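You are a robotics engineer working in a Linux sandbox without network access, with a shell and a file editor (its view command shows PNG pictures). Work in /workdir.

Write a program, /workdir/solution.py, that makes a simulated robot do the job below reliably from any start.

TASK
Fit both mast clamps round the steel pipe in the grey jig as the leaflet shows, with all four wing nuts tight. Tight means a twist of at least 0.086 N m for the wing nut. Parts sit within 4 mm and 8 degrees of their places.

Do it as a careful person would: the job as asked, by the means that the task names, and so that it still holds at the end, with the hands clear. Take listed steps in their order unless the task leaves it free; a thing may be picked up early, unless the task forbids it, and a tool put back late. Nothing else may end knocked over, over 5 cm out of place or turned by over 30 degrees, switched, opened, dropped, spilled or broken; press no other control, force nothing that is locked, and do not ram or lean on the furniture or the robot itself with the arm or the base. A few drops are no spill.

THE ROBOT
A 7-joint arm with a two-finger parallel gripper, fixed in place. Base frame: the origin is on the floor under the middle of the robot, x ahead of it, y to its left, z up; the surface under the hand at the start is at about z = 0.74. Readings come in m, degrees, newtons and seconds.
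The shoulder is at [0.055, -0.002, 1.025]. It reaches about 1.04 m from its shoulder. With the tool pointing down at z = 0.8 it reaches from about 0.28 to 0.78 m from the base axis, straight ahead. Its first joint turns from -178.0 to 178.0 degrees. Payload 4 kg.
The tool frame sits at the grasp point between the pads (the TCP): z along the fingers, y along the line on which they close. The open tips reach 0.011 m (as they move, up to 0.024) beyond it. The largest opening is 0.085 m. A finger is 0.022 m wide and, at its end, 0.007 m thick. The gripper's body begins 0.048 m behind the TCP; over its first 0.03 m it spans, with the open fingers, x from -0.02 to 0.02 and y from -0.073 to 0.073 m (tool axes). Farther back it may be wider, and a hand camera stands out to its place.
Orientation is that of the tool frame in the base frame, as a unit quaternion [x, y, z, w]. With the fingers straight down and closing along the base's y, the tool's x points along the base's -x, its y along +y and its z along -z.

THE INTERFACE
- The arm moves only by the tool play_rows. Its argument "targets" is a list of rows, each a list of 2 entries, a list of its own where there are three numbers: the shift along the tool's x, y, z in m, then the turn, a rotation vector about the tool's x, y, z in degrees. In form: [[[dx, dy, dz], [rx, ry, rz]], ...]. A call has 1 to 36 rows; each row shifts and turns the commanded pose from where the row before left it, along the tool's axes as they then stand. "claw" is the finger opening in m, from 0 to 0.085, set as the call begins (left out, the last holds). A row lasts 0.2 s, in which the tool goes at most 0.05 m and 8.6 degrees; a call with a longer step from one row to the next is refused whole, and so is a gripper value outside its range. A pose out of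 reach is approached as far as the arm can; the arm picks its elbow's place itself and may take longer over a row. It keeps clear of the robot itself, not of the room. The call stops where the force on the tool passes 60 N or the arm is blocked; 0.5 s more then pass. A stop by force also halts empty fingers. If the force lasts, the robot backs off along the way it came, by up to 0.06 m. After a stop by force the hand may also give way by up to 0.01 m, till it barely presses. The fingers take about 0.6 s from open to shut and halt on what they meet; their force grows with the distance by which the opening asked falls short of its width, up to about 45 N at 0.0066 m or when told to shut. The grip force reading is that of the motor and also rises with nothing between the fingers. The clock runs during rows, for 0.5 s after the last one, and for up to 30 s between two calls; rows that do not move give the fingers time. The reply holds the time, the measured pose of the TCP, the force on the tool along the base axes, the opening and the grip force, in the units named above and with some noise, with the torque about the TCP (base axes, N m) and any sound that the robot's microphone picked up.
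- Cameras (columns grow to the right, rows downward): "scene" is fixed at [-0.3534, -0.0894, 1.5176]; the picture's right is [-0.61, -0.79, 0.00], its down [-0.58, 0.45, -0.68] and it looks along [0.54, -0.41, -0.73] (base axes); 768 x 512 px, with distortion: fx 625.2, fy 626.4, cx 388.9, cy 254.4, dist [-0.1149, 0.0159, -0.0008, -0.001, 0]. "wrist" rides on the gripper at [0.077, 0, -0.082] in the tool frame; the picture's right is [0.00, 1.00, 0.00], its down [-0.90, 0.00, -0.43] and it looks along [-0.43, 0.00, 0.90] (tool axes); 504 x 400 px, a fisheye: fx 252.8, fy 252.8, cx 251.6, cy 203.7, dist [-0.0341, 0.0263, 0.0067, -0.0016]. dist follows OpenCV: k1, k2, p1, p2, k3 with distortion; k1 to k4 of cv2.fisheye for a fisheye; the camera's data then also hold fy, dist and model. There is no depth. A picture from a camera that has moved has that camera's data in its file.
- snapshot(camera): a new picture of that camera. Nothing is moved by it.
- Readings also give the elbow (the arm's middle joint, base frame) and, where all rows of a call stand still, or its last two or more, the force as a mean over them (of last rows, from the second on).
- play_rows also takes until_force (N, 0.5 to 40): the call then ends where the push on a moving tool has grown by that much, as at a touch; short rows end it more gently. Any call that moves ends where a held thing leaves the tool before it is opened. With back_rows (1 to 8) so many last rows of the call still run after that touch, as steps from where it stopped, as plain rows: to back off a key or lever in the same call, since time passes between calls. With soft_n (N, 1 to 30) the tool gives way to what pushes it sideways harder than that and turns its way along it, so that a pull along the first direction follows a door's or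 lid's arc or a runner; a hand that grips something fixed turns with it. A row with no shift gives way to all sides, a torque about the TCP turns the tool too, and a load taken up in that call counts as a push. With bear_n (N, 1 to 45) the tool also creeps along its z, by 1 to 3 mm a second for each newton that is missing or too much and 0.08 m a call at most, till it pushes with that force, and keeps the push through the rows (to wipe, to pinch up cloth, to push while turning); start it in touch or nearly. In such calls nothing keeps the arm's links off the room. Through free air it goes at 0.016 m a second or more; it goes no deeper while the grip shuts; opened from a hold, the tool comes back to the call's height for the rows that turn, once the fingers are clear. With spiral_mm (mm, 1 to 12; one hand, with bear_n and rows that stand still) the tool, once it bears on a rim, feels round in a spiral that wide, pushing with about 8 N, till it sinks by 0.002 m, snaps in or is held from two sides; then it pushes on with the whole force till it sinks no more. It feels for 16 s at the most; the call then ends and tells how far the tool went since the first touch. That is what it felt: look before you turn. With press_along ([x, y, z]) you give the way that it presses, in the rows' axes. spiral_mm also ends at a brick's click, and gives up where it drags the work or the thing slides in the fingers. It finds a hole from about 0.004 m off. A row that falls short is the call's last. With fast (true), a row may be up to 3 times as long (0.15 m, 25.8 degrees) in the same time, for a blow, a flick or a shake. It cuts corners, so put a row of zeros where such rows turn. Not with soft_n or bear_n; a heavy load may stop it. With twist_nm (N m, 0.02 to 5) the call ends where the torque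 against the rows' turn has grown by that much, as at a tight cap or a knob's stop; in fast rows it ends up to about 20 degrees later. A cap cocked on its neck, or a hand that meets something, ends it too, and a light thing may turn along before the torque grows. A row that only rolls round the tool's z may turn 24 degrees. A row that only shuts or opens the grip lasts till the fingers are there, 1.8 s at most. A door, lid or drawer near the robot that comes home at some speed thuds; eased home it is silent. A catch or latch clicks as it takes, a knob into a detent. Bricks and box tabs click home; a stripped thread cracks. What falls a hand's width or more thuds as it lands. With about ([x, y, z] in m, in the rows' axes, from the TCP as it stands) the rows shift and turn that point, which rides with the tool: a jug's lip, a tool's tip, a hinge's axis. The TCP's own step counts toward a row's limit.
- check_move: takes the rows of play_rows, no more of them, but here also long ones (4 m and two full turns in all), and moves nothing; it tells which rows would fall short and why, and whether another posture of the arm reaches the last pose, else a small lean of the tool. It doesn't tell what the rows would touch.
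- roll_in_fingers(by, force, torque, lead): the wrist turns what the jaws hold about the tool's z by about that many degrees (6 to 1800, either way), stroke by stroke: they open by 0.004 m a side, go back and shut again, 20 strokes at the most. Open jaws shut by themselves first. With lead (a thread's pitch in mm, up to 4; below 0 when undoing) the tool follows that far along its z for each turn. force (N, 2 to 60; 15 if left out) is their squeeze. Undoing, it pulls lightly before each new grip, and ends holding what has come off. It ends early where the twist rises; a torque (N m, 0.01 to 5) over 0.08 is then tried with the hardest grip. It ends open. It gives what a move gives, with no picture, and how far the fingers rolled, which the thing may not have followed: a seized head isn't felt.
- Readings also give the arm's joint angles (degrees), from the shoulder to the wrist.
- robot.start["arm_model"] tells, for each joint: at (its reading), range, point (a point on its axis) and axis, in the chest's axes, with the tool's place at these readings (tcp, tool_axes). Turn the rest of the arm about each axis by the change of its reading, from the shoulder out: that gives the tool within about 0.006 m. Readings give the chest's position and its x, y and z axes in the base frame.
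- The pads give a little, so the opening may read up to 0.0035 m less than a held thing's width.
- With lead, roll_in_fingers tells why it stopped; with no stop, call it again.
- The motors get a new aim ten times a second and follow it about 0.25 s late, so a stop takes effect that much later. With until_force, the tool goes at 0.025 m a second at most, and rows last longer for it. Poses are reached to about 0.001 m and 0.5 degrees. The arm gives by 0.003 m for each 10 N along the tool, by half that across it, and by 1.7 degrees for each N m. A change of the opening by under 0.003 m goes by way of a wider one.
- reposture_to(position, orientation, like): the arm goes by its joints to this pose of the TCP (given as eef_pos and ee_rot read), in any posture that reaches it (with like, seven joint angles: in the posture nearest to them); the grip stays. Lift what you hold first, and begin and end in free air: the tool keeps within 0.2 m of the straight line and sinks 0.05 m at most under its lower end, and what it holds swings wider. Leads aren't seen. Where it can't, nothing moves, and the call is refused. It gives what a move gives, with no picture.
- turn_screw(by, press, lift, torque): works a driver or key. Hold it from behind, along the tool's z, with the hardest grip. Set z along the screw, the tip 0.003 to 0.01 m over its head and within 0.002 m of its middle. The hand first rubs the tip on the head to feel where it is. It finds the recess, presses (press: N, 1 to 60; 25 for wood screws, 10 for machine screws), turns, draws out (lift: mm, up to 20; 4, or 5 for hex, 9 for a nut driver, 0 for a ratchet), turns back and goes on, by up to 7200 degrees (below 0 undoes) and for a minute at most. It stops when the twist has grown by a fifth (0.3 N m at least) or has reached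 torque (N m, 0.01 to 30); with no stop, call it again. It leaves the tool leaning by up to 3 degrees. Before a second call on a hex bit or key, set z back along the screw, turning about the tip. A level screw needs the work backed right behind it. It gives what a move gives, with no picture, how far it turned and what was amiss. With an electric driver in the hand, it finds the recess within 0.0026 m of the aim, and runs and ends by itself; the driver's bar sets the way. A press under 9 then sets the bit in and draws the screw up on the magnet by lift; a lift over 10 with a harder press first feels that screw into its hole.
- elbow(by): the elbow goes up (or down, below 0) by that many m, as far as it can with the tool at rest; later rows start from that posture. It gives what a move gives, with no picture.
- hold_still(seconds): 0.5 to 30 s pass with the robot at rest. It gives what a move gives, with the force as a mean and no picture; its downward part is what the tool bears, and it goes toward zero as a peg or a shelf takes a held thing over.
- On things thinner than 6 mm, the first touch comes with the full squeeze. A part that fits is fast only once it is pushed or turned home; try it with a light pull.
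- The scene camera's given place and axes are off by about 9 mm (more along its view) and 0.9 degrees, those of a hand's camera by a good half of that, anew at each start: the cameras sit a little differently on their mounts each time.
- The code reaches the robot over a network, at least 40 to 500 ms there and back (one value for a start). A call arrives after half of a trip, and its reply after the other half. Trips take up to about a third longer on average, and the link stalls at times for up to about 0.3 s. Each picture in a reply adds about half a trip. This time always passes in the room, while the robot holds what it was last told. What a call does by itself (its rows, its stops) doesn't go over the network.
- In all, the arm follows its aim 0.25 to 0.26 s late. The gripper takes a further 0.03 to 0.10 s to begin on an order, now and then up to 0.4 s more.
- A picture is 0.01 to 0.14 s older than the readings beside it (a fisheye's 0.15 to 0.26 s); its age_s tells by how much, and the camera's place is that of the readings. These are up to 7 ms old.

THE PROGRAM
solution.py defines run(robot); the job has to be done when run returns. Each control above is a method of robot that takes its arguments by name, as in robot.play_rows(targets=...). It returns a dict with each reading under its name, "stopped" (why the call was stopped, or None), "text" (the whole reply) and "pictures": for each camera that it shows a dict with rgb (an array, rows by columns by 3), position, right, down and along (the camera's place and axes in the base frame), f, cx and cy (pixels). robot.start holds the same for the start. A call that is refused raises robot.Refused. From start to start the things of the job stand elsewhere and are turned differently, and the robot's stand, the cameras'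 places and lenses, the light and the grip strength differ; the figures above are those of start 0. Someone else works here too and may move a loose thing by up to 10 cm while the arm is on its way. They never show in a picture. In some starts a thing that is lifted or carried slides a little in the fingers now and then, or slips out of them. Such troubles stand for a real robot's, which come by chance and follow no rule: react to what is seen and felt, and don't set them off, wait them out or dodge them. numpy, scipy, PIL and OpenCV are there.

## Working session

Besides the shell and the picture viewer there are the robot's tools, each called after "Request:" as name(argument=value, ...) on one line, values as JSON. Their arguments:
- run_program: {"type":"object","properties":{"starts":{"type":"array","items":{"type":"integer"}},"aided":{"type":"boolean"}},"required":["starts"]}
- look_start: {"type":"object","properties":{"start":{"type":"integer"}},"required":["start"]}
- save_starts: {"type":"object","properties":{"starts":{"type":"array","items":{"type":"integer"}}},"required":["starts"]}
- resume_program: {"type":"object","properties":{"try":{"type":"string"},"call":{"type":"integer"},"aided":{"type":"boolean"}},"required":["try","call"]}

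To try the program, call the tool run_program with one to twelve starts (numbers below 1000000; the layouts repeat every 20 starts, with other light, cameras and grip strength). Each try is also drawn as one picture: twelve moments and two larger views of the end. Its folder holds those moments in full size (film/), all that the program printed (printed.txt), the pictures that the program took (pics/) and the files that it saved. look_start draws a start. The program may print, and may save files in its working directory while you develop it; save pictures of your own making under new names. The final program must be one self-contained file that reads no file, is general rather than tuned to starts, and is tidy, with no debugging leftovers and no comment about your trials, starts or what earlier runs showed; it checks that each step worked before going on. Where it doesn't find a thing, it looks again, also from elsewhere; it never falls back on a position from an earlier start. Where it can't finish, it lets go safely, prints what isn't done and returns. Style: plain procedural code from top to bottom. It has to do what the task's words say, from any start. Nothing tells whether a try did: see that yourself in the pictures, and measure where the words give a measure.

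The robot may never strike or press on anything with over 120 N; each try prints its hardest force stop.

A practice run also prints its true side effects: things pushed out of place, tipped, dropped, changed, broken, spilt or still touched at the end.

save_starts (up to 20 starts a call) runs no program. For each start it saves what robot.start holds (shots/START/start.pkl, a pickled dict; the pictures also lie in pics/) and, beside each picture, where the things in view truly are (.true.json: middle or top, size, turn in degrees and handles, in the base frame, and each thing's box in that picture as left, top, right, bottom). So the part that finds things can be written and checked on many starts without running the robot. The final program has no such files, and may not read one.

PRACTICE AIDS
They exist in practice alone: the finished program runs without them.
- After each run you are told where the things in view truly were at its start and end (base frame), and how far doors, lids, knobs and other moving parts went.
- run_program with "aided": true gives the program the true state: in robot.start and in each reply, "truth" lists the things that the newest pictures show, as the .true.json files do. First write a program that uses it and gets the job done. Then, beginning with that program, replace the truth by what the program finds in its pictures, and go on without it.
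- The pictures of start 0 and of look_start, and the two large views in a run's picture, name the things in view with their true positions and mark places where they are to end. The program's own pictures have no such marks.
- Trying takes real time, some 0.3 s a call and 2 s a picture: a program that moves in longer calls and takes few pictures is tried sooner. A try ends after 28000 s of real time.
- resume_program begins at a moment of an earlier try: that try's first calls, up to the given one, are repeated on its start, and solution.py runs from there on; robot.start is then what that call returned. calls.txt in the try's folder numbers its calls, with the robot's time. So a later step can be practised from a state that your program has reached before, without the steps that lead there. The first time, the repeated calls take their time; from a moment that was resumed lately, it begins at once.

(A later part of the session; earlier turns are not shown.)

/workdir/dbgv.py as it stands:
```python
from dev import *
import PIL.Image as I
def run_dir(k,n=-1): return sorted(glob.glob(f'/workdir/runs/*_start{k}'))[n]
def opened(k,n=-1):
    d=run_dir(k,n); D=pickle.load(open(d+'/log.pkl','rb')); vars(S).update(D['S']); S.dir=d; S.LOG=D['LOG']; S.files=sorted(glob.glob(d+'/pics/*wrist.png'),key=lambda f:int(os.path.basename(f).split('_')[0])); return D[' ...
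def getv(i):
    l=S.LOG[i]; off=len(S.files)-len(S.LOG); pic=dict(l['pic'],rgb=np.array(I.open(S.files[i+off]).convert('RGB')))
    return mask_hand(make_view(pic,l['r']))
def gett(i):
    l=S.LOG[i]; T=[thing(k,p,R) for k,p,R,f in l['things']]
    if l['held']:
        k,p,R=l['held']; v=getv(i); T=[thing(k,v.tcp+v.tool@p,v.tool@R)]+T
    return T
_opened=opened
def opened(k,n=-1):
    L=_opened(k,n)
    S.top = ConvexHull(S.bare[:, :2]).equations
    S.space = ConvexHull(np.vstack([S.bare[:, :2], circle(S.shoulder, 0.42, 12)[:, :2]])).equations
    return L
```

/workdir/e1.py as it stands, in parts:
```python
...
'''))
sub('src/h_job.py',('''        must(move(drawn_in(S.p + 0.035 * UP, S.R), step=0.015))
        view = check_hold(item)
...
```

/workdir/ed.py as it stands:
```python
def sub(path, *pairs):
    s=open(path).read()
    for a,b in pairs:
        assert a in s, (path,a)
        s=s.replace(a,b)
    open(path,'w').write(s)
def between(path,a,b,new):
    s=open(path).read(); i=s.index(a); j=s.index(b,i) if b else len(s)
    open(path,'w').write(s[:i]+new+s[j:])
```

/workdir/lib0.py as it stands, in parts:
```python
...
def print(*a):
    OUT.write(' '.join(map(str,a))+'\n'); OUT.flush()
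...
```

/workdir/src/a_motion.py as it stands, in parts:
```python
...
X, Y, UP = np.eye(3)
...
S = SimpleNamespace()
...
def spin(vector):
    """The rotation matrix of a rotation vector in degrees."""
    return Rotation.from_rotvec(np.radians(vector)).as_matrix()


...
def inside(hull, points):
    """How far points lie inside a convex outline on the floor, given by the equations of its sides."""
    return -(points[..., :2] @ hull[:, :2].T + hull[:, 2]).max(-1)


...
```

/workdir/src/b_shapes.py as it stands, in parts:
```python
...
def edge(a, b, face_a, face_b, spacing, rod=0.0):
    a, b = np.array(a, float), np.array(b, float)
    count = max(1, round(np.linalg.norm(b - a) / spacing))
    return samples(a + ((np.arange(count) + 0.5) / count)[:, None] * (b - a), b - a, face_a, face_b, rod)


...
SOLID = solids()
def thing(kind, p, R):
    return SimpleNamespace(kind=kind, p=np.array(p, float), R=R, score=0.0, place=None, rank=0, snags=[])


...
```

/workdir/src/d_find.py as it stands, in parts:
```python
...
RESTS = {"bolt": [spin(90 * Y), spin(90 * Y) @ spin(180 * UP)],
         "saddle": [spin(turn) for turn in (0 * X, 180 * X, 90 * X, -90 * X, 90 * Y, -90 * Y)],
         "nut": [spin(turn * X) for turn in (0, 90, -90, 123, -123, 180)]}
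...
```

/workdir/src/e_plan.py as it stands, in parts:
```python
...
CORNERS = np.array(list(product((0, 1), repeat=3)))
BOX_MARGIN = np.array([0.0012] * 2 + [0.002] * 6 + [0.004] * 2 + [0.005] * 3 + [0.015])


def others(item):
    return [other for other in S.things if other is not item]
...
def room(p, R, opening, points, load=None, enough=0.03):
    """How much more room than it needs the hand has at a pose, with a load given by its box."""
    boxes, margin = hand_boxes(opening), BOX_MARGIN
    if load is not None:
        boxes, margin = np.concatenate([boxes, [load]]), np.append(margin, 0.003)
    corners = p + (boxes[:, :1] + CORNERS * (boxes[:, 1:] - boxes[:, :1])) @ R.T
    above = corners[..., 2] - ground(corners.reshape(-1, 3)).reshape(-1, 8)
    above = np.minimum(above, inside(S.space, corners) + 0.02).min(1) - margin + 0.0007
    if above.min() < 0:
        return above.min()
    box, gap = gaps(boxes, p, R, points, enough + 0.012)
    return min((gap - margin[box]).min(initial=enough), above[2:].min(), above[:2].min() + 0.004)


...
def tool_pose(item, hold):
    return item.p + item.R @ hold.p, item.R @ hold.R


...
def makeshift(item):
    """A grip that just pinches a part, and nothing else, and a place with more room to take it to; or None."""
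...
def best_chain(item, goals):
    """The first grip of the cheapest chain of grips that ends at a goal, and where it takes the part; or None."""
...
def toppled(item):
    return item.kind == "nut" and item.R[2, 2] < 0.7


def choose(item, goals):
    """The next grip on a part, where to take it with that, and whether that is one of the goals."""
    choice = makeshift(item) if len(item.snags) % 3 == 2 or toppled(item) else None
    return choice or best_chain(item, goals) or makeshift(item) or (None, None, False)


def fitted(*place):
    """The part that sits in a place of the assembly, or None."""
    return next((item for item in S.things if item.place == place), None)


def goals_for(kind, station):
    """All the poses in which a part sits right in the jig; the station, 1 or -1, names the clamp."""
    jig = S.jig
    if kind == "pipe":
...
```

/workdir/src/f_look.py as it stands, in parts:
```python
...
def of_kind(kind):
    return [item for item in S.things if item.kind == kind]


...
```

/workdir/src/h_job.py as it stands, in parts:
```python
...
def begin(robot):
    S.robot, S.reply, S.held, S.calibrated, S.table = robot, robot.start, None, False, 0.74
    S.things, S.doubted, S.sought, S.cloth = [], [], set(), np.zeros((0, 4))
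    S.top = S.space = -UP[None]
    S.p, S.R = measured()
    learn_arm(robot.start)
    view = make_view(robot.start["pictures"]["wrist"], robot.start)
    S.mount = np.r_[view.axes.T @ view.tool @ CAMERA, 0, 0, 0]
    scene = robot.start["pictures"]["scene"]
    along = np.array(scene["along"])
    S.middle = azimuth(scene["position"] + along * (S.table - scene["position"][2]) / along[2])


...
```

View /workdir/m.png

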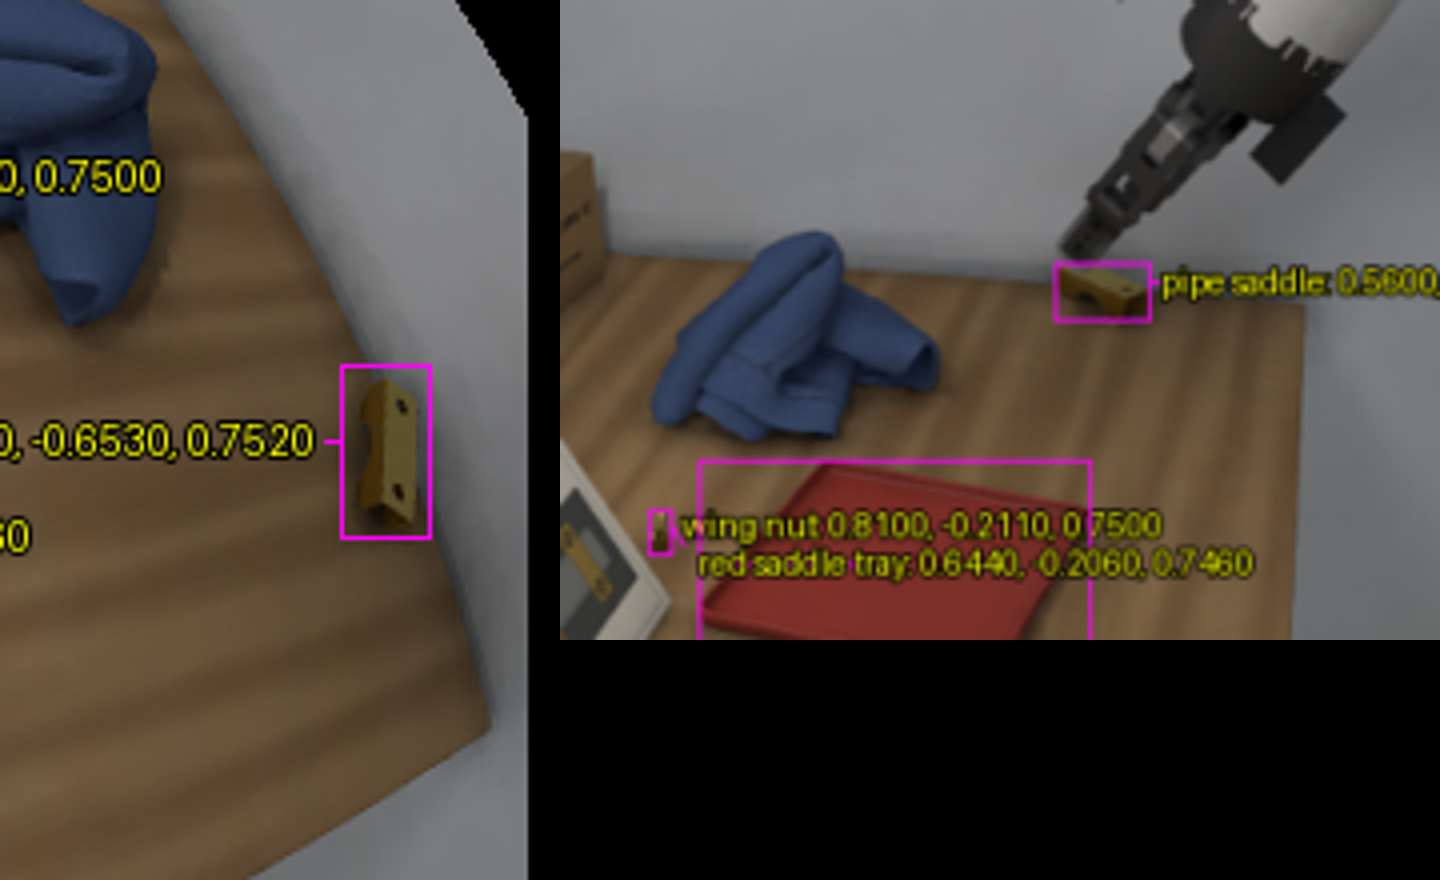

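```bash
cd /workdir && grep -n "def choose" -A8 src/e_plan.py && grep -n "inside(S.space" src/*.py && cat > /tmp/e.py <<'EOF'
from ed import *
between('src/e_plan.py','def choose(','def fitted','''def choose(item, goals):
    """The next grip on a part, where to take it with that, and whether that is one of the goals.
    Only where there is no other way may the hand go right up to the table's edge."""
    for leeway in LEEWAYS:
        S.leeway = leeway
        choice = makeshift(item) if len(item.snags) % 3 == 2 or toppled(item) else None
        choice = choice or best_chain(item, goals) or makeshift(item)
        if choice:
            return choice
    S.leeway = LEEWAYS[0]
    return None, None, False


''')
sub('src/e_plan.py',
 ("inside(S.space, corners) + 0.02)","inside(S.space, corners) + S.leeway)"),
 ("[0.005] * 3 + [0.015])\n","[0.005] * 3 + [0.015])\n# How far the hand may pass the outline of the bare table, which runs over 0.04 m within the table's edge.\nLEEWAYS = (0.02, 0.032, 0.044)\n"))
sub('src/h_job.py',("    S.top = S.space = -UP[None]\n","    S.top, S.space, S.leeway = -UP[None], -UP[None], LEEWAYS[0]\n"))
EOF
PYTHONPATH=. python /tmp/e.py && sed -i 's/^    return L$/    S.leeway=0.02\n    return L/' dbgv.py && cat > t47.py <<'EOF'
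import dev,sys,re,time
from dbgv import *
for k in (63,):
    L=opened(k); i=[i for i,l in enumerate(L) if sum(bool(t[3]) for t in l['things'])==4][0]
    S.things=[thing(*x[:3]) for x in L[i]['things']]
    for t,x in zip(S.things,L[i]['things']): t.place=x[3]
    S.jig=of_kind('jig')[0]; S.held=None
    sad=[t for t in of_kind('saddle') if not t.place][0]
    for n,yaw in ((0,-39),(0,0),(0,45),(0,90),(1,-39),(2,-39),(2,20)):
        lie=RESTS['saddle'][n]
        sad.R=spin(yaw*UP)@lie; sad.p=np.array([.56,-.653,S.table-(SOLID['saddle']@lie.T)[:,2].min()])
        t=time.time(); c=choose(sad,goals_for('saddle',-1)); print(k,n,yaw,S.leeway,c[0] and (round(c[0].width,3),tool_pose(sad,c[0])[1][:,2],c[2]),round(time.time()-t))
EOF
python t47.py
```

```text
303:def choose(item, goals):
304-    """The next grip on a part, where to take it with that, and whether that is one of the goals."""
305-    choice = makeshift(item) if len(item.snags) % 3 == 2 or toppled(item) else None
306-    return choice or best_chain(item, goals) or makeshift(item) or (None, None, False)
307-
308-
309-def fitted(*place):
310-    """The part that sits in a place of the assembly, or None."""
311-    return next((item for item in S.things if item.place == place), None)
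src/e_plan.py:37:    above = np.minimum(above, inside(S.space, corners) + 0.02).min(1) - margin + 0.0007
63 0 -39 0.032 (np.float64(0.071), array([ 0.13, -0.48, -0.87]), False) 1
63 0 0 0.032 (0.082, array([-0.  , -0.59, -0.81]), np.False_) 1
63 0 45 0.02 (np.float64(0.078), array([-0.  , -0.5 , -0.87]), False) 0
63 0 90 0.02 (0.028, array([-0.  , -0.41, -0.91]), np.False_) 1
63 1 -39 0.032 (np.float64(0.071), array([ 0.13, -0.48, -0.87]), False) 1
63 2 -39 0.02 (np.float64(0.074), array([-0.  , -0.5 , -0.87]), False) 0
63 2 20 0.02 (0.082, array([ 0.28, -0.76, -0.59]), np.False_) 2
```

```bash
cd /workdir; ls; ls src; cmp solution.py final_043.py && echo same; diff -r src src_043 | head -80; wc -l solution.py
```

```text
brief.sh
build.py
cal0.npy
cal0.py
dbgv.py
dev.py
ds.py
e1.py
ed.py
endstate.py
exp1.py
exp2.py
exp3.py
exp4.py
exp5.py
exp6.py
exp7.py
exp8.py
final.py
final_033.py
final_036.py
final_043.py
geo.py
geo2.py
lay.py
lay2.py
lib0.py
m.png
meas.py
mkresume.py
mont.py
mounts.pkl
moves.py
nb.py
nutlog.py
o0.txt
o1.txt
o2.txt
out.txt
par.sh
pics
rolls.py
rows.txt
runs
sh.sh
shots
show.py
slips.py
solution.py
src
src_021
src_022
src_027
src_032
src_033
src_036
src_043
start0
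t1.py
t10.py
t11.py
t11b.py
t12.py
t13.py
t14.py
t15.py
t16.py
t17.py
t18.py
t19.py
t2.py
t20.py
t21.py
t22.py
t23.py
t24.py
t25.py
t26.py
t27.py
t28.py
t29.py
t3.py
t30.py
t31.py
t32.py
t33.py
t34.py
t35.py
t36.py
t37.py
t38.py
t39.py
t4.py
t40.py
t41.py
t42.py
t43.py
t44.py
t45.py
t46.py
t47.py
t5.py
t6.py
t7.py
t8.py
t9.py
v1.py
vis0.py
a_motion.py
b_shapes.py
c_vision.py
collect.py
d_find.py
dbg.py
e_plan.py
f_look.py
g_hand.py
h_job.py
test_drop.py
test_drop2.py
test_drop3.py
test_fall.py
test_roll.py
same
diff -r src/e_plan.py src_043/e_plan.py
7,8d6
< # How far the hand may pass the outline of the bare table, which runs over 0.04 m within the table's edge.
< LEEWAYS = (0.02, 0.032, 0.044)
39c37
<     above = np.minimum(above, inside(S.space, corners) + S.leeway).min(1) - margin + 0.0007
---
>     above = np.minimum(above, inside(S.space, corners) + 0.02).min(1) - margin + 0.0007
306,315c304,306
<     """The next grip on a part, where to take it with that, and whether that is one of the goals.
<     Only where there is no other way may the hand go right up to the table's edge."""
<     for leeway in LEEWAYS:
<         S.leeway = leeway
<         choice = makeshift(item) if len(item.snags) % 3 == 2 or toppled(item) else None
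<         choice = choice or best_chain(item, goals) or makeshift(item)
<         if choice:
<             return choice
<     S.leeway = LEEWAYS[0]
<     return None, None, False
---
>     """The next grip on a part, where to take it with that, and whether that is one of the goals."""
>     choice = makeshift(item) if len(item.snags) % 3 == 2 or toppled(item) else None
>     return choice or best_chain(item, goals) or makeshift(item) or (None, None, False)
diff -r src/h_job.py src_043/h_job.py
326c326
<     S.top, S.space, S.leeway = -UP[None], -UP[None], LEEWAYS[0]
---
>     S.top = S.space = -UP[None]
2031 solution.py
```

```bash
cd /workdir; cat final.py; cat build.py; cat t47.py; cat src/test_drop3.py; cat meas.py
```

```text
"""Builds the tidy solution.py from src, without the development statements."""
import ast,glob,re,sys,builtins
src=''.join(open(f).read() for f in sorted(glob.glob('/workdir/src/[a-z]_*.py')))
tree=ast.parse(src); drop=set()
for n in ast.walk(tree):
    if isinstance(n,ast.Expr) and isinstance(n.value,ast.Call) and getattr(n.value.func,'id','') in ('log','note','keep','keep_trials'):
        drop|=set(range(n.lineno,n.end_lineno+1))
lines=[l for i,l in enumerate(src.split('\n'),1) if i not in drop and 'steps[:STOP]' not in l]
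out='\n'.join(lines)
tree=ast.parse(out)
top={n.name for n in tree.body if isinstance(n,(ast.FunctionDef,ast.ClassDef))}
loads={n.id for n in ast.walk(tree) if isinstance(n,ast.Name) and isinstance(n.ctx,ast.Load)}
stores={n.id for n in ast.walk(tree) if isinstance(n,ast.Name) and isinstance(n.ctx,ast.Store)}
args={a.arg for n in ast.walk(tree) if isinstance(n,ast.arguments) for a in n.args+n.kwonlyargs+[x for x in (n.vararg,n.kwarg) if x]}
imports={(a.asname or a.name) for n in tree.body if isinstance(n,(ast.Import,ast.ImportFrom)) for a in n.names}
defs={n.name for n in ast.walk(tree) if isinstance(n,(ast.FunctionDef,ast.ClassDef,ast.ExceptHandler))}
print('undefined',loads-stores-args-imports-defs-set(dir(builtins)))
gl={t.id for n in tree.body if isinstance(n,ast.Assign) for x in n.targets for t in ast.walk(x) if isinstance(t,ast.Name)}
print('unused globals',(top|imports|gl)-loads-{'run'})
for f in ast.walk(tree):
    if isinstance(f,ast.FunctionDef):
        L={n.id for n in ast.walk(f) if isinstance(n,ast.Name) and isinstance(n.ctx,ast.Load)}
        St={n.id for n in ast.walk(f) if isinstance(n,ast.Name) and isinstance(n.ctx,ast.Store)}|{a.arg for a in f.args.args}
        u=St-L-{'_'}
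        if u: print('unused in',f.name,u)
print('long lines',[(i,len(l)) for i,l in enumerate(lines,1) if len(l)>124])
open(sys.argv[1] if len(sys.argv)>1 else '/workdir/solution.py','w').write(out)
print(len(lines),'lines')
import glob,sys,re
src=''.join(open(f).read() for f in sorted(glob.glob('/workdir/src/[a-z]_*.py')))
stop=sys.argv[1] if len(sys.argv)>1 else '99'
open('/workdir/solution.py','w').write(src+open('/workdir/src/dbg.py').read()+'\nSTOP=%s\nTRIES=%s\n'%(stop,sys.argv[2] if len(sys.argv)>2 else 2))
compile(open('/workdir/solution.py').read(),'s','exec')
import dev,sys,re,time
from dbgv import *
for k in (63,):
    L=opened(k); i=[i for i,l in enumerate(L) if sum(bool(t[3]) for t in l['things'])==4][0]
    S.things=[thing(*x[:3]) for x in L[i]['things']]
    for t,x in zip(S.things,L[i]['things']): t.place=x[3]
    S.jig=of_kind('jig')[0]; S.held=None
    sad=[t for t in of_kind('saddle') if not t.place][0]
    for n,yaw in ((0,-39),(0,0),(0,45),(0,90),(1,-39),(2,-39),(2,20)):
        lie=RESTS['saddle'][n]
        sad.R=spin(yaw*UP)@lie; sad.p=np.array([.56,-.653,S.table-(SOLID['saddle']@lie.T)[:,2].min()])
        t=time.time(); c=choose(sad,goals_for('saddle',-1)); print(k,n,yaw,S.leeway,c[0] and (round(c[0].width,3),tool_pose(sad,c[0])[1][:,2],c[2]),round(time.time()-t))

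class Done(Exception): pass
_T = SimpleNamespace(drops=0, pinched=False)
def takes_thread(nut, tip, R):
    if _T.drops >= 4 or S.reply['time_s'] > 1500: raise Done()
    _T.drops += 1
    rng = np.random.default_rng(int(S.reply['time_s'] * 10))
    side = np.sign((tip - S.jig.p) @ S.jig.R[:, 1])
    move(S.p + S.jig.R @ [rng.uniform(-0.024, 0.024), -side * rng.uniform(-0.005, 0.03), 0]); at = carried(nut)
    rest(3, claw=0.04); rest(3, claw=nut.hold.shut)
    log('DROPPED nut', ((middle(at) - S.jig.p) @ S.jig.R * 1e3).round())
    tr = S.robot.snapshot(camera='scene').get('truth') or []
    log('TRUTH', [(((np.array(t['centre']) - S.jig.p) @ S.jig.R * 1e3).round().tolist(), t['tilt']) for t in tr if t['name'] == 'wing nut'])
    raise Setback('the held thing left the tool')
_choose, _pinches = choose, pinches
def choose(item, goals):
    if item.kind == 'bolt' and not _T.pinched:
        _T.pinched = True
        globals()['pinches'] = lambda it: (h for h in _pinches(it) if h.width < 0.02)
        c = makeshift(item); globals()['pinches'] = _pinches
        log('ROD PINCH', c and c[0].width)
        if c: return c
    return _choose(item, goals)
_attempt = attempt
def attempt(step, *a):
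    try: return _attempt(step, *a)
    except Done:
        log('DONE'); put_down(S.held, S.held, np.inf) if False else None; raise
_search = search
def search(kind):
    if S.reply['time_s'] > 1600: raise Done()
    return _search(kind)
import sys,numpy as np
# line: start jig(x y yaw) pipe(x y) saddles(x y)x2 nuts(x y z)x4, in mm
for l in sys.stdin:
    v=np.array(l.split(),float)
    if not len(v): continue
    k,j,a=v[0],v[1:3],np.radians(v[3]); R=np.array([[np.cos(a),-np.sin(a)],[np.sin(a),np.cos(a)]])
    p=(v[4:6]-j)@R; s=(v[6:10].reshape(2,2)-j)@R; n=v[10:].reshape(4,3); n=np.c_[(n[:,:2]-j)@R,n[:,2]]
    s=s-np.sign(s)*[52,0]; n=n-np.sign(n)*[52,28.5,828.7]
    print(int(k),'pipe %.1f'%np.linalg.norm(p),'saddles',np.linalg.norm(s,axis=1).round(1),'nuts',np.linalg.norm(n,axis=1).round(1))
```

```bash
cd /workdir; cat src/e_plan.py
```

```text
# ---------------------------------------------------------------- room for the hand

CORNERS = np.array(list(product((0, 1), repeat=3)))
BOX_MARGIN = np.array([0.0012] * 2 + [0.002] * 6 + [0.004] * 2 + [0.005] * 3 + [0.015])
# How far the hand may pass the outline of the bare table, which runs over 0.04 m within the table's edge.
LEEWAYS = (0.02, 0.032, 0.044)


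def others(item):
    return [other for other in S.things if other is not item]


def surroundings(without=None):
    """Points on everything in the way, with a fourth column: the berth that each is given."""
    bodies = [np.insert(body(item), 3, 0.007 if item.kind == "leaflet" else 0, axis=1) for item in others(without)]
    return np.vstack(bodies + [np.zeros((0, 4))])


def gaps(boxes, p, R, points, within):
    """For each box that rides with the tool, the distances to the points within reach of it, less their berth."""
    local = (R.T @ (points[:, :3] - p).T).astype(np.float32)
    low, high = boxes[:, 0, :, None] - within, boxes[:, 1, :, None] + within
    near = np.flatnonzero(((local > low.min(0)) & (local < high.max(0))).all(0))
    box, point = np.nonzero(((local[:, near] > low) & (local[:, near] < high)).all(1))
    at = local[:, near[point]].T
    outside = np.maximum(np.maximum(boxes[box, 0] - at, at - boxes[box, 1]), 0)
    return box, np.linalg.norm(outside, axis=1) - points[near[point], 3]


def room(p, R, opening, points, load=None, enough=0.03):
    """How much more room than it needs the hand has at a pose, with a load given by its box."""
    boxes, margin = hand_boxes(opening), BOX_MARGIN
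    if load is not None:
        boxes, margin = np.concatenate([boxes, [load]]), np.append(margin, 0.003)
    corners = p + (boxes[:, :1] + CORNERS * (boxes[:, 1:] - boxes[:, :1])) @ R.T
    above = corners[..., 2] - ground(corners.reshape(-1, 3)).reshape(-1, 8)
    above = np.minimum(above, inside(S.space, corners) + S.leeway).min(1) - margin + 0.0007
    if above.min() < 0:
        return above.min()
    box, gap = gaps(boxes, p, R, points, enough + 0.012)
    return min((gap - margin[box]).min(initial=enough), above[2:].min(), above[:2].min() + 0.004)


def in_cloth(p, R, opening):
    """How many points of cloth the hand is in."""
    return len(gaps(hand_boxes(opening), p, R, S.cloth, 0.004)[0])


def load_box():
    if S.held is None:
        return None
    points = S.held.in_hand.p + SOLID[S.held.kind] @ S.held.in_hand.R.T
    return np.array([points.min(0), points.max(0)])


def routes(p, R):
    """Ways to a pose, the lowest and straightest first, each as a way up, a way across and a way down."""
    for height, inward in product((0.09, 0.12, 0.15, 0.19, 0.24, 0.3), (False, True)):
        ends = [(drawn_in(np.r_[at[:2], max(at[2], S.table + height)], axes), axes) for at, axes in ((S.p, S.R), (p, R))]
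        stops = ends
        if inward:
            between = S.shoulder + 0.5 * heading(azimuth(S.p) + wrap(azimuth(p) - azimuth(S.p)) / 2)
            between[2] = max(end[0][2] for end in ends)
            twist = np.clip((twist_at(S.p, S.R) + twist_at(p, R)) / 2, -150, 150)
            stops = [ends[0], (between, with_twist(between, pointing_down(0), twist)), ends[1]]
        rise = line(S.p, S.R, *ends[0]) if np.linalg.norm(ends[0][0] - S.p) > 1e-6 else []
        descent = line(*ends[1], p, R) if np.linalg.norm(ends[1][0] - p) > 1e-6 else []
        yield rise, [pose for a, b in zip(stops, stops[1:]) for pose in arc(*a, *b)], descent


def clearance(poses, opening):
    points, load = np.vstack([surroundings(S.held), S.cloth]), load_box()
    return min(room(*pose, opening, points, load) for pose in poses)


def go_over(p, R, claw):
    """Goes to a pose, up and over whatever is in the way."""
    opening = max(S.reply["opening"], claw or 0)
    wanted = min(0.02, clearance([(S.p, S.R), (p, R)], opening)) - 0.001
    best = (-np.inf, None)
    for rise, across, descent in routes(p, R):
        merit = clearance(across + descent[:-1], opening)
        merit -= 0.003 * sum(not (reachable(*pose) and posture(*pose)[5] > 12) for pose in across[2:-2])
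        if merit > best[0] + 0.001:
            best = (merit, rise + across + descent)
        if merit >= max(wanted, 0.012) or merit >= wanted and min(at[2] for at, _ in across) > S.table + 0.14:
            break
    log("travel", len(best[1]), round(best[0], 4), round(wanted, 4), "top", round(max(q[2] for q, _ in best[1]), 3))
    must(follow(best[1] + [(p, R)], **({} if claw is None else {"claw": claw})))


def perch(joints):
    """An upright posture with a well bent wrist and one halfway to these joints. That way has room all along,
    and keeps low and over the table as far as it can."""
    p, _ = forward(joints)
    twist = np.clip(wrap(joints[6] + joints[4] * np.cos(np.radians(joints[5]))), -120, 120)
    options = []
    for height, reach in product((0.15, 0.22, 0.29), (0.58, 0.51, 0.44)):
        at = np.r_[(S.shoulder + reach * heading(azimuth(p)))[:2], S.table + height]
        upright = posture(at, with_twist(at, pointing_down(0), twist))
        for share in (0.5, 0.65, 0.8, 1.0):
            via = np.r_[upright[:4] + (1 - share) * (joints - upright)[:4], upright[4:] + share * (joints - upright)[4:]]
            way = [forward(between) for between in np.vstack([np.linspace(upright, via, 8), np.linspace(via, joints, 8)])]
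            fall = max(at[2] - S.table + 2 * max(0, 0.06 - inside(S.top, at)) for at, _ in way)
            options.append((min(0.018, clearance(way, S.reply["opening"])) - 0.025 * fall, upright, via))
    log("perch", np.round([o[0] for o in options], 3))
    return max(options, key=lambda option: option[0])[1:]


def travel(p, R, claw=None):
    """Goes to a pose. Where the wrist has to pass through straight, it does so by the joints, in free air."""
    raise_elbow()
    if not well_bent(joints_now()):
        if S.p[2] < S.table + 0.09:
            move(drawn_in(S.p + 0.04 * UP, S.R), step=0.02)
        for joints in perch(joints_now())[::-1]:
            reposture(joints)
    if well_bent(posture(p, R)):
        return go_over(p, R, claw)
    above = posture(drawn_in(np.r_[p[:2], max(p[2], S.table + 0.085)], R), R)
    upright, via = perch(above)
    go_over(*forward(upright), claw)
    reposture(via)
    reposture(above)
    must(follow(line(S.p, S.R, p, R) + [(p, R)]))


# ---------------------------------------------------------------- grips

def grip(yaw, pitch, at, depth, width, spare, cost, final=False, lie=np.eye(3)):
    """A way to hold a part, as the tool's pose in the part's axes. With the part lying as lie turns it, the
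    tool's x heads to yaw, the hand leans back by pitch, and the fingers reach depth below the point at."""
    R = pointing_down(yaw) @ spin(pitch * Y)
    side = np.sign(pitch)
    ahead = side * min(0.011, depth / np.tan(np.radians(2 * abs(pitch)) + 1e-6))
    p = at - ahead * heading(yaw) - depth * UP - R @ [-0.011 * side, 0, finger_tip(width)]
    return SimpleNamespace(p=lie.T @ p, R=lie.T @ R, width=width, opening=min(0.085, width + spare),
                           shut=max(0, width - 0.01), cost=cost + abs(pitch) / 30, final=final)


def all_grips():
    grips = {kind: [] for kind in ("bolt", "pipe", "saddle", "nut")}
    for lie in RESTS["bolt"]:
        for yaw, pitch, cost in ((180, 50, 0), (180, 55, 0.3), (180, 60, 0.6), (180, 45, 0.5), (0, -40, 5), (0, -36, 5.5)):
            for inset, depth, extra in ((0.002, 0.0112, -1.5), (0.003, 0.008, 0), (0.008, 0.003, 4), (0.005, 0.003, 4.5)):
                grips["bolt"].append(grip(yaw, pitch, -inset * X, depth, 0.065, 0.015, cost + extra, True, lie))
        for yaw, pitch, depth in product((0, 180), (0, 10, -10, 20, -20, 35), (0.006, 0.003)):
            grips["bolt"].append(grip(yaw, pitch, -0.0385 * X, depth, 0.065, 0.015, 2 * (depth < 0.005), False, lie))
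    for yaw, pitch, rolled in product((0, 180), (0, 12, -12, 25, -25, 38), range(-45, 46, 15)):
        grips["pipe"].append(grip(yaw, pitch, 0 * X, 0.0135, 0.048, 0.024, abs(rolled) / 60, True, spin(rolled * X)))
    for yaw, pitch in product((0, 180), (0, 12, -12, 24, -24, 36, -36, 48)):
        if abs(pitch) < 30:
            grips["saddle"].append(grip(yaw, pitch, 0 * X, 0.007 if pitch == 0 else 0.0085, 0.028, 0.017, 0, True))
        for along in (0, 0.018, -0.018):
            grips["saddle"].append(grip(yaw, pitch, along * X, 0.012, 0.028, 0.014, 1 + 30 * abs(along)))
        grips["saddle"].append(grip(yaw + 90, pitch, 0 * X, 0.012, 0.082, 0.003, 4))
        for askew in (0, 12, -12, 24, -24):
            for spare in (0.016, 0.007):
                grips["nut"].append(grip(yaw + askew, pitch, 0.007 * UP, 0.005, 0.0155, spare,
                                         abs(askew) / 20 + (spare < 0.01), pitch == 0))
        for end, depth in product((1, -1), (0.007, 0.004, 0.002)):
            grips["nut"].append(grip(yaw, pitch, np.array([end * (0.0195 if pitch == 0 else 0.016), 0, 0.0165]),
                                     depth, 0.003, 0.009, 3 - 200 * depth))
        grips["nut"].append(grip(yaw + 90, pitch, 0.015 * UP, 0.007, 0.038, 0.012, 3.5))
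    for yaw, pitch, lie in product((0, 180), (0, 20, -20, 36, -36, 45, -45, 54, -54), RESTS["saddle"][1:4]):
        low, high = (extreme(SOLID["saddle"] @ lie.T, axis=0) for extreme in (np.min, np.max))
        at = np.array([np.copysign(0.025, pitch * heading(yaw)[0]), (low[1] + high[1]) / 2, high[2]])
        grips["saddle"].append(grip(yaw, pitch, at, 0.014, high[1] - low[1], 0.016, 1, False, lie))
        grips["saddle"].append(grip(yaw + 90, pitch, at * [0, 1, 1], 0.014, 0.082, 0.003, 4, False, lie))
    return grips


GRIPS = all_grips()


def tool_pose(item, hold):
    return item.p + item.R @ hold.p, item.R @ hold.R


def effort(item, hold, points):
    """What it costs to have the hand round a part this way; infinite where it cannot be done."""
    p, R = tool_pose(item, hold)
    if R[2, 2] > -0.45 or not reachable(p, R):
        return np.inf
    spare = 0.004
    for back, opening in ((0, hold.opening), (0, hold.width), (0.025, hold.opening)):
        spare = room(p - back * R[:, 2], R, opening, points, enough=spare)
        if spare <= 0:
            return np.inf
    *_, elbow, _, bend, twist = posture(p, R)
    return (400 * (0.004 - spare) + min(8, 0.3 * in_cloth(p, R, hold.opening)) + (1 + R[2, 2])
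            + max(0, 30 - elbow) / 20 + max(0, abs(twist) - 100) / 80 + max(0, bend - 100, 20 - abs(bend)) / 20)


def free_spots(item, count=2):
    """Places on the bare table, within easy reach, with nothing near."""
    spots = S.bare
    points = np.vstack([surroundings(item), S.cloth])
    clear = np.minimum(KDTree(points[:, :2]).query(spots[:, :2])[0], spots[:, 3])
    reach = np.linalg.norm((spots[:, :3] - S.shoulder)[:, :2], axis=1)
    aside = np.linalg.norm(spots[:, :3] - S.jig.p, axis=1) + np.linalg.norm(spots[:, :3] - item.p, axis=1)
    merit = np.minimum(clear, 0.09) - 0.2 * abs(reach - 0.55) - 0.03 * aside
    merit[clear < 0.05] = -1
    found = []
    while len(found) < count and merit.max() > -1:
        found.append(spots[merit.argmax(), :3])
        merit[np.linalg.norm(spots[:, :3] - found[-1], axis=1) < 0.08] = -1
    return found


def resting(kind, spot, lie):
    """The poses in which a part lies this way round a spot on the table."""
    poses = []
    for yaw in range(0, 360, 45):
        pose = thing(kind, spot - (SOLID[kind] @ lie.T)[:, 2].min() * UP, spin((azimuth(spot) + yaw) * UP) @ lie)
        pose.p[:2] += (spot - middle(pose))[:2]
        poses.append(pose)
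    return poses


def stages(item):
    """Poses in which a part may be put down to be taken anew."""
    poses = []
    rails = [tray for tray in S.things if tray.kind == "pipe tray" and item.kind == "bolt"]
    for tray, side, yaw, flip in product(rails, (1, -1), (90, 78, 102), (0, 180)):
        R = tray.R @ spin(yaw * UP) @ spin(90 * Y) @ spin(flip * UP)
        pose = thing("bolt", tray.p + tray.R @ [side * 0.05, 0.0475, RAIL_TOP + ROD] + 0.0385 * R[:, 2], R)
        if all(KDTree(body(other)).query(body(pose))[0].min() > 0.004 for other in others(item) if other is not tray):
            poses.append(pose)
    lies = RESTS.get(item.kind, [np.eye(3)])
    for spot, lie in product(free_spots(item), lies[:1] if item.R[2, 2] > 0.7 else lies):
        poses += resting(item.kind, spot, lie)
    return poses


def pinches(item):
    """Ways to pinch a part as it lies: across the whole of it, or across a short piece of a U-bolt's rod."""
    shape = SOLID[item.kind] @ item.R.T
    pieces = [(shape, 0.08, (0, 0.006, -0.006))]
    if item.kind == "bolt":
        marks = [side * LEG_Y * Y - depth * UP for side, depth in product((1, -1), (0.012, 0.035))]
        pieces += [(shape[np.linalg.norm(SOLID["bolt"] - mark, axis=1) < 0.012], 0.0135, (0,))
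                   for mark in marks + list(bolt_line(3)[0])]
    for piece, widest, slides in pieces:
        centre = piece.mean(0)
        deepest = min(0.008, item.p[2] + centre[2] - ground(item.p + centre[None])[0] - 0.0008)
        for yaw, along, depth in product(range(0, 360, 15), slides, (deepest, 0.002) if deepest > 0.005 else (deepest,)):
            across = (piece - centre) @ heading(yaw - 90)
            width = np.ptp(across)
            at = centre + (across.max() + across.min()) / 2 * heading(yaw - 90) + along * heading(yaw)
            cost = 60 * width + 300 * abs(along) + 5 * (depth < deepest) + 8 * (piece is not shape)
            for pitch in (0, 15, -15, 30, -30, 45, -45) if width < widest else ():
                hold = grip(yaw, pitch, at, depth, width, 0.008, cost, lie=item.R)
                hold.shut = 0
                yield hold


def makeshift(item):
    """A grip that just pinches a part, and nothing else, and a place with more room to take it to; or None."""
    flat, points = laid_flat(item), surroundings(item)
    options = [(np.inf, None)]
    for hold in pinches(flat):
        between = np.array([[[-0.011, -hold.width / 2, -0.01], [0.011, hold.width / 2, finger_tip(hold.width)]]])
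        if not len(gaps(between, *tool_pose(flat, hold), points, 0.0005)[0]):
            failed = sum(np.linalg.norm(hold.R - snag.R) < 0.6 for snag in item.snags)
            options.append((hold.cost + 3 * failed + effort(flat, hold, points), hold))
    cost, hold = min(options, key=lambda option: option[0])
    poses = [pose for spot in free_spots(item, 1) for pose in resting(item.kind, spot, flat.R)]
    log("makeshift", round(cost, 1))
    if cost == np.inf or not poses:
        return None
    return hold, min(poses, key=lambda pose: effort(pose, hold, points)), False


def best_chain(item, goals):
    """The first grip of the cheapest chain of grips that ends at a goal, and where it takes the part; or None."""
    grips, points = GRIPS[item.kind], surroundings(item)

    def efforts(poses):
        return np.array([[effort(pose, hold, points) for hold in grips] for pose in poses]).reshape(-1, len(grips))

    own = np.array([hold.cost + 3 * sum(hold is snag for snag in item.snags) for hold in grips])
    here = own + efforts([laid_flat(item)])[0]
    there = np.where([hold.final for hold in grips], efforts(goals) if goals else [[0]], np.inf)
    poses, onward = list(goals) or [None], there
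    if (here + there).min() > 4 and here.min() < np.inf:
        poses += stages(item)
        staged = efforts(poses[len(there):])
        for _ in range(3):
            finish = (own + staged + onward.min(0)).min(1, keepdims=True)
            onward = np.vstack([there, 3 + staged + finish])
    pose, best = np.unravel_index((here + onward).argmin(), onward.shape)
    log("cost", round((here + onward).min(), 1))
    if here[best] + onward[pose, best] == np.inf:
        return None
    return grips[best], poses[pose], pose < len(there)


def toppled(item):
    return item.kind == "nut" and item.R[2, 2] < 0.7


def choose(item, goals):
    """The next grip on a part, where to take it with that, and whether that is one of the goals.
    Only where there is no other way may the hand go right up to the table's edge."""
    for leeway in LEEWAYS:
        S.leeway = leeway
        choice = makeshift(item) if len(item.snags) % 3 == 2 or toppled(item) else None
        choice = choice or best_chain(item, goals) or makeshift(item)
        if choice:
            return choice
    S.leeway = LEEWAYS[0]
    return None, None, False


def fitted(*place):
    """The part that sits in a place of the assembly, or None."""
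    return next((item for item in S.things if item.place == place), None)


def goals_for(kind, station):
    """All the poses in which a part sits right in the jig; the station, 1 or -1, names the clamp."""
    jig = S.jig
    if kind == "pipe":
        return [thing(kind, jig.p + PIPE_AXIS * UP, jig.R @ spin(yaw * UP) @ spin(rolled * X))
                for yaw, rolled in product((0, 180), range(-45, 46, 15))]
    height, yaws = {"bolt": (BOLT_TIPS, (0, 180)), "saddle": (SADDLE_TOP, (90, -90))}[kind]
    p = jig.p + jig.R @ [station * POST_X, 0, height]
    if kind == "saddle":
        p[:2] = fitted("bolt", station).p[:2]
    return [thing(kind, p, jig.R @ spin(yaw * UP)) for yaw in yaws]
```

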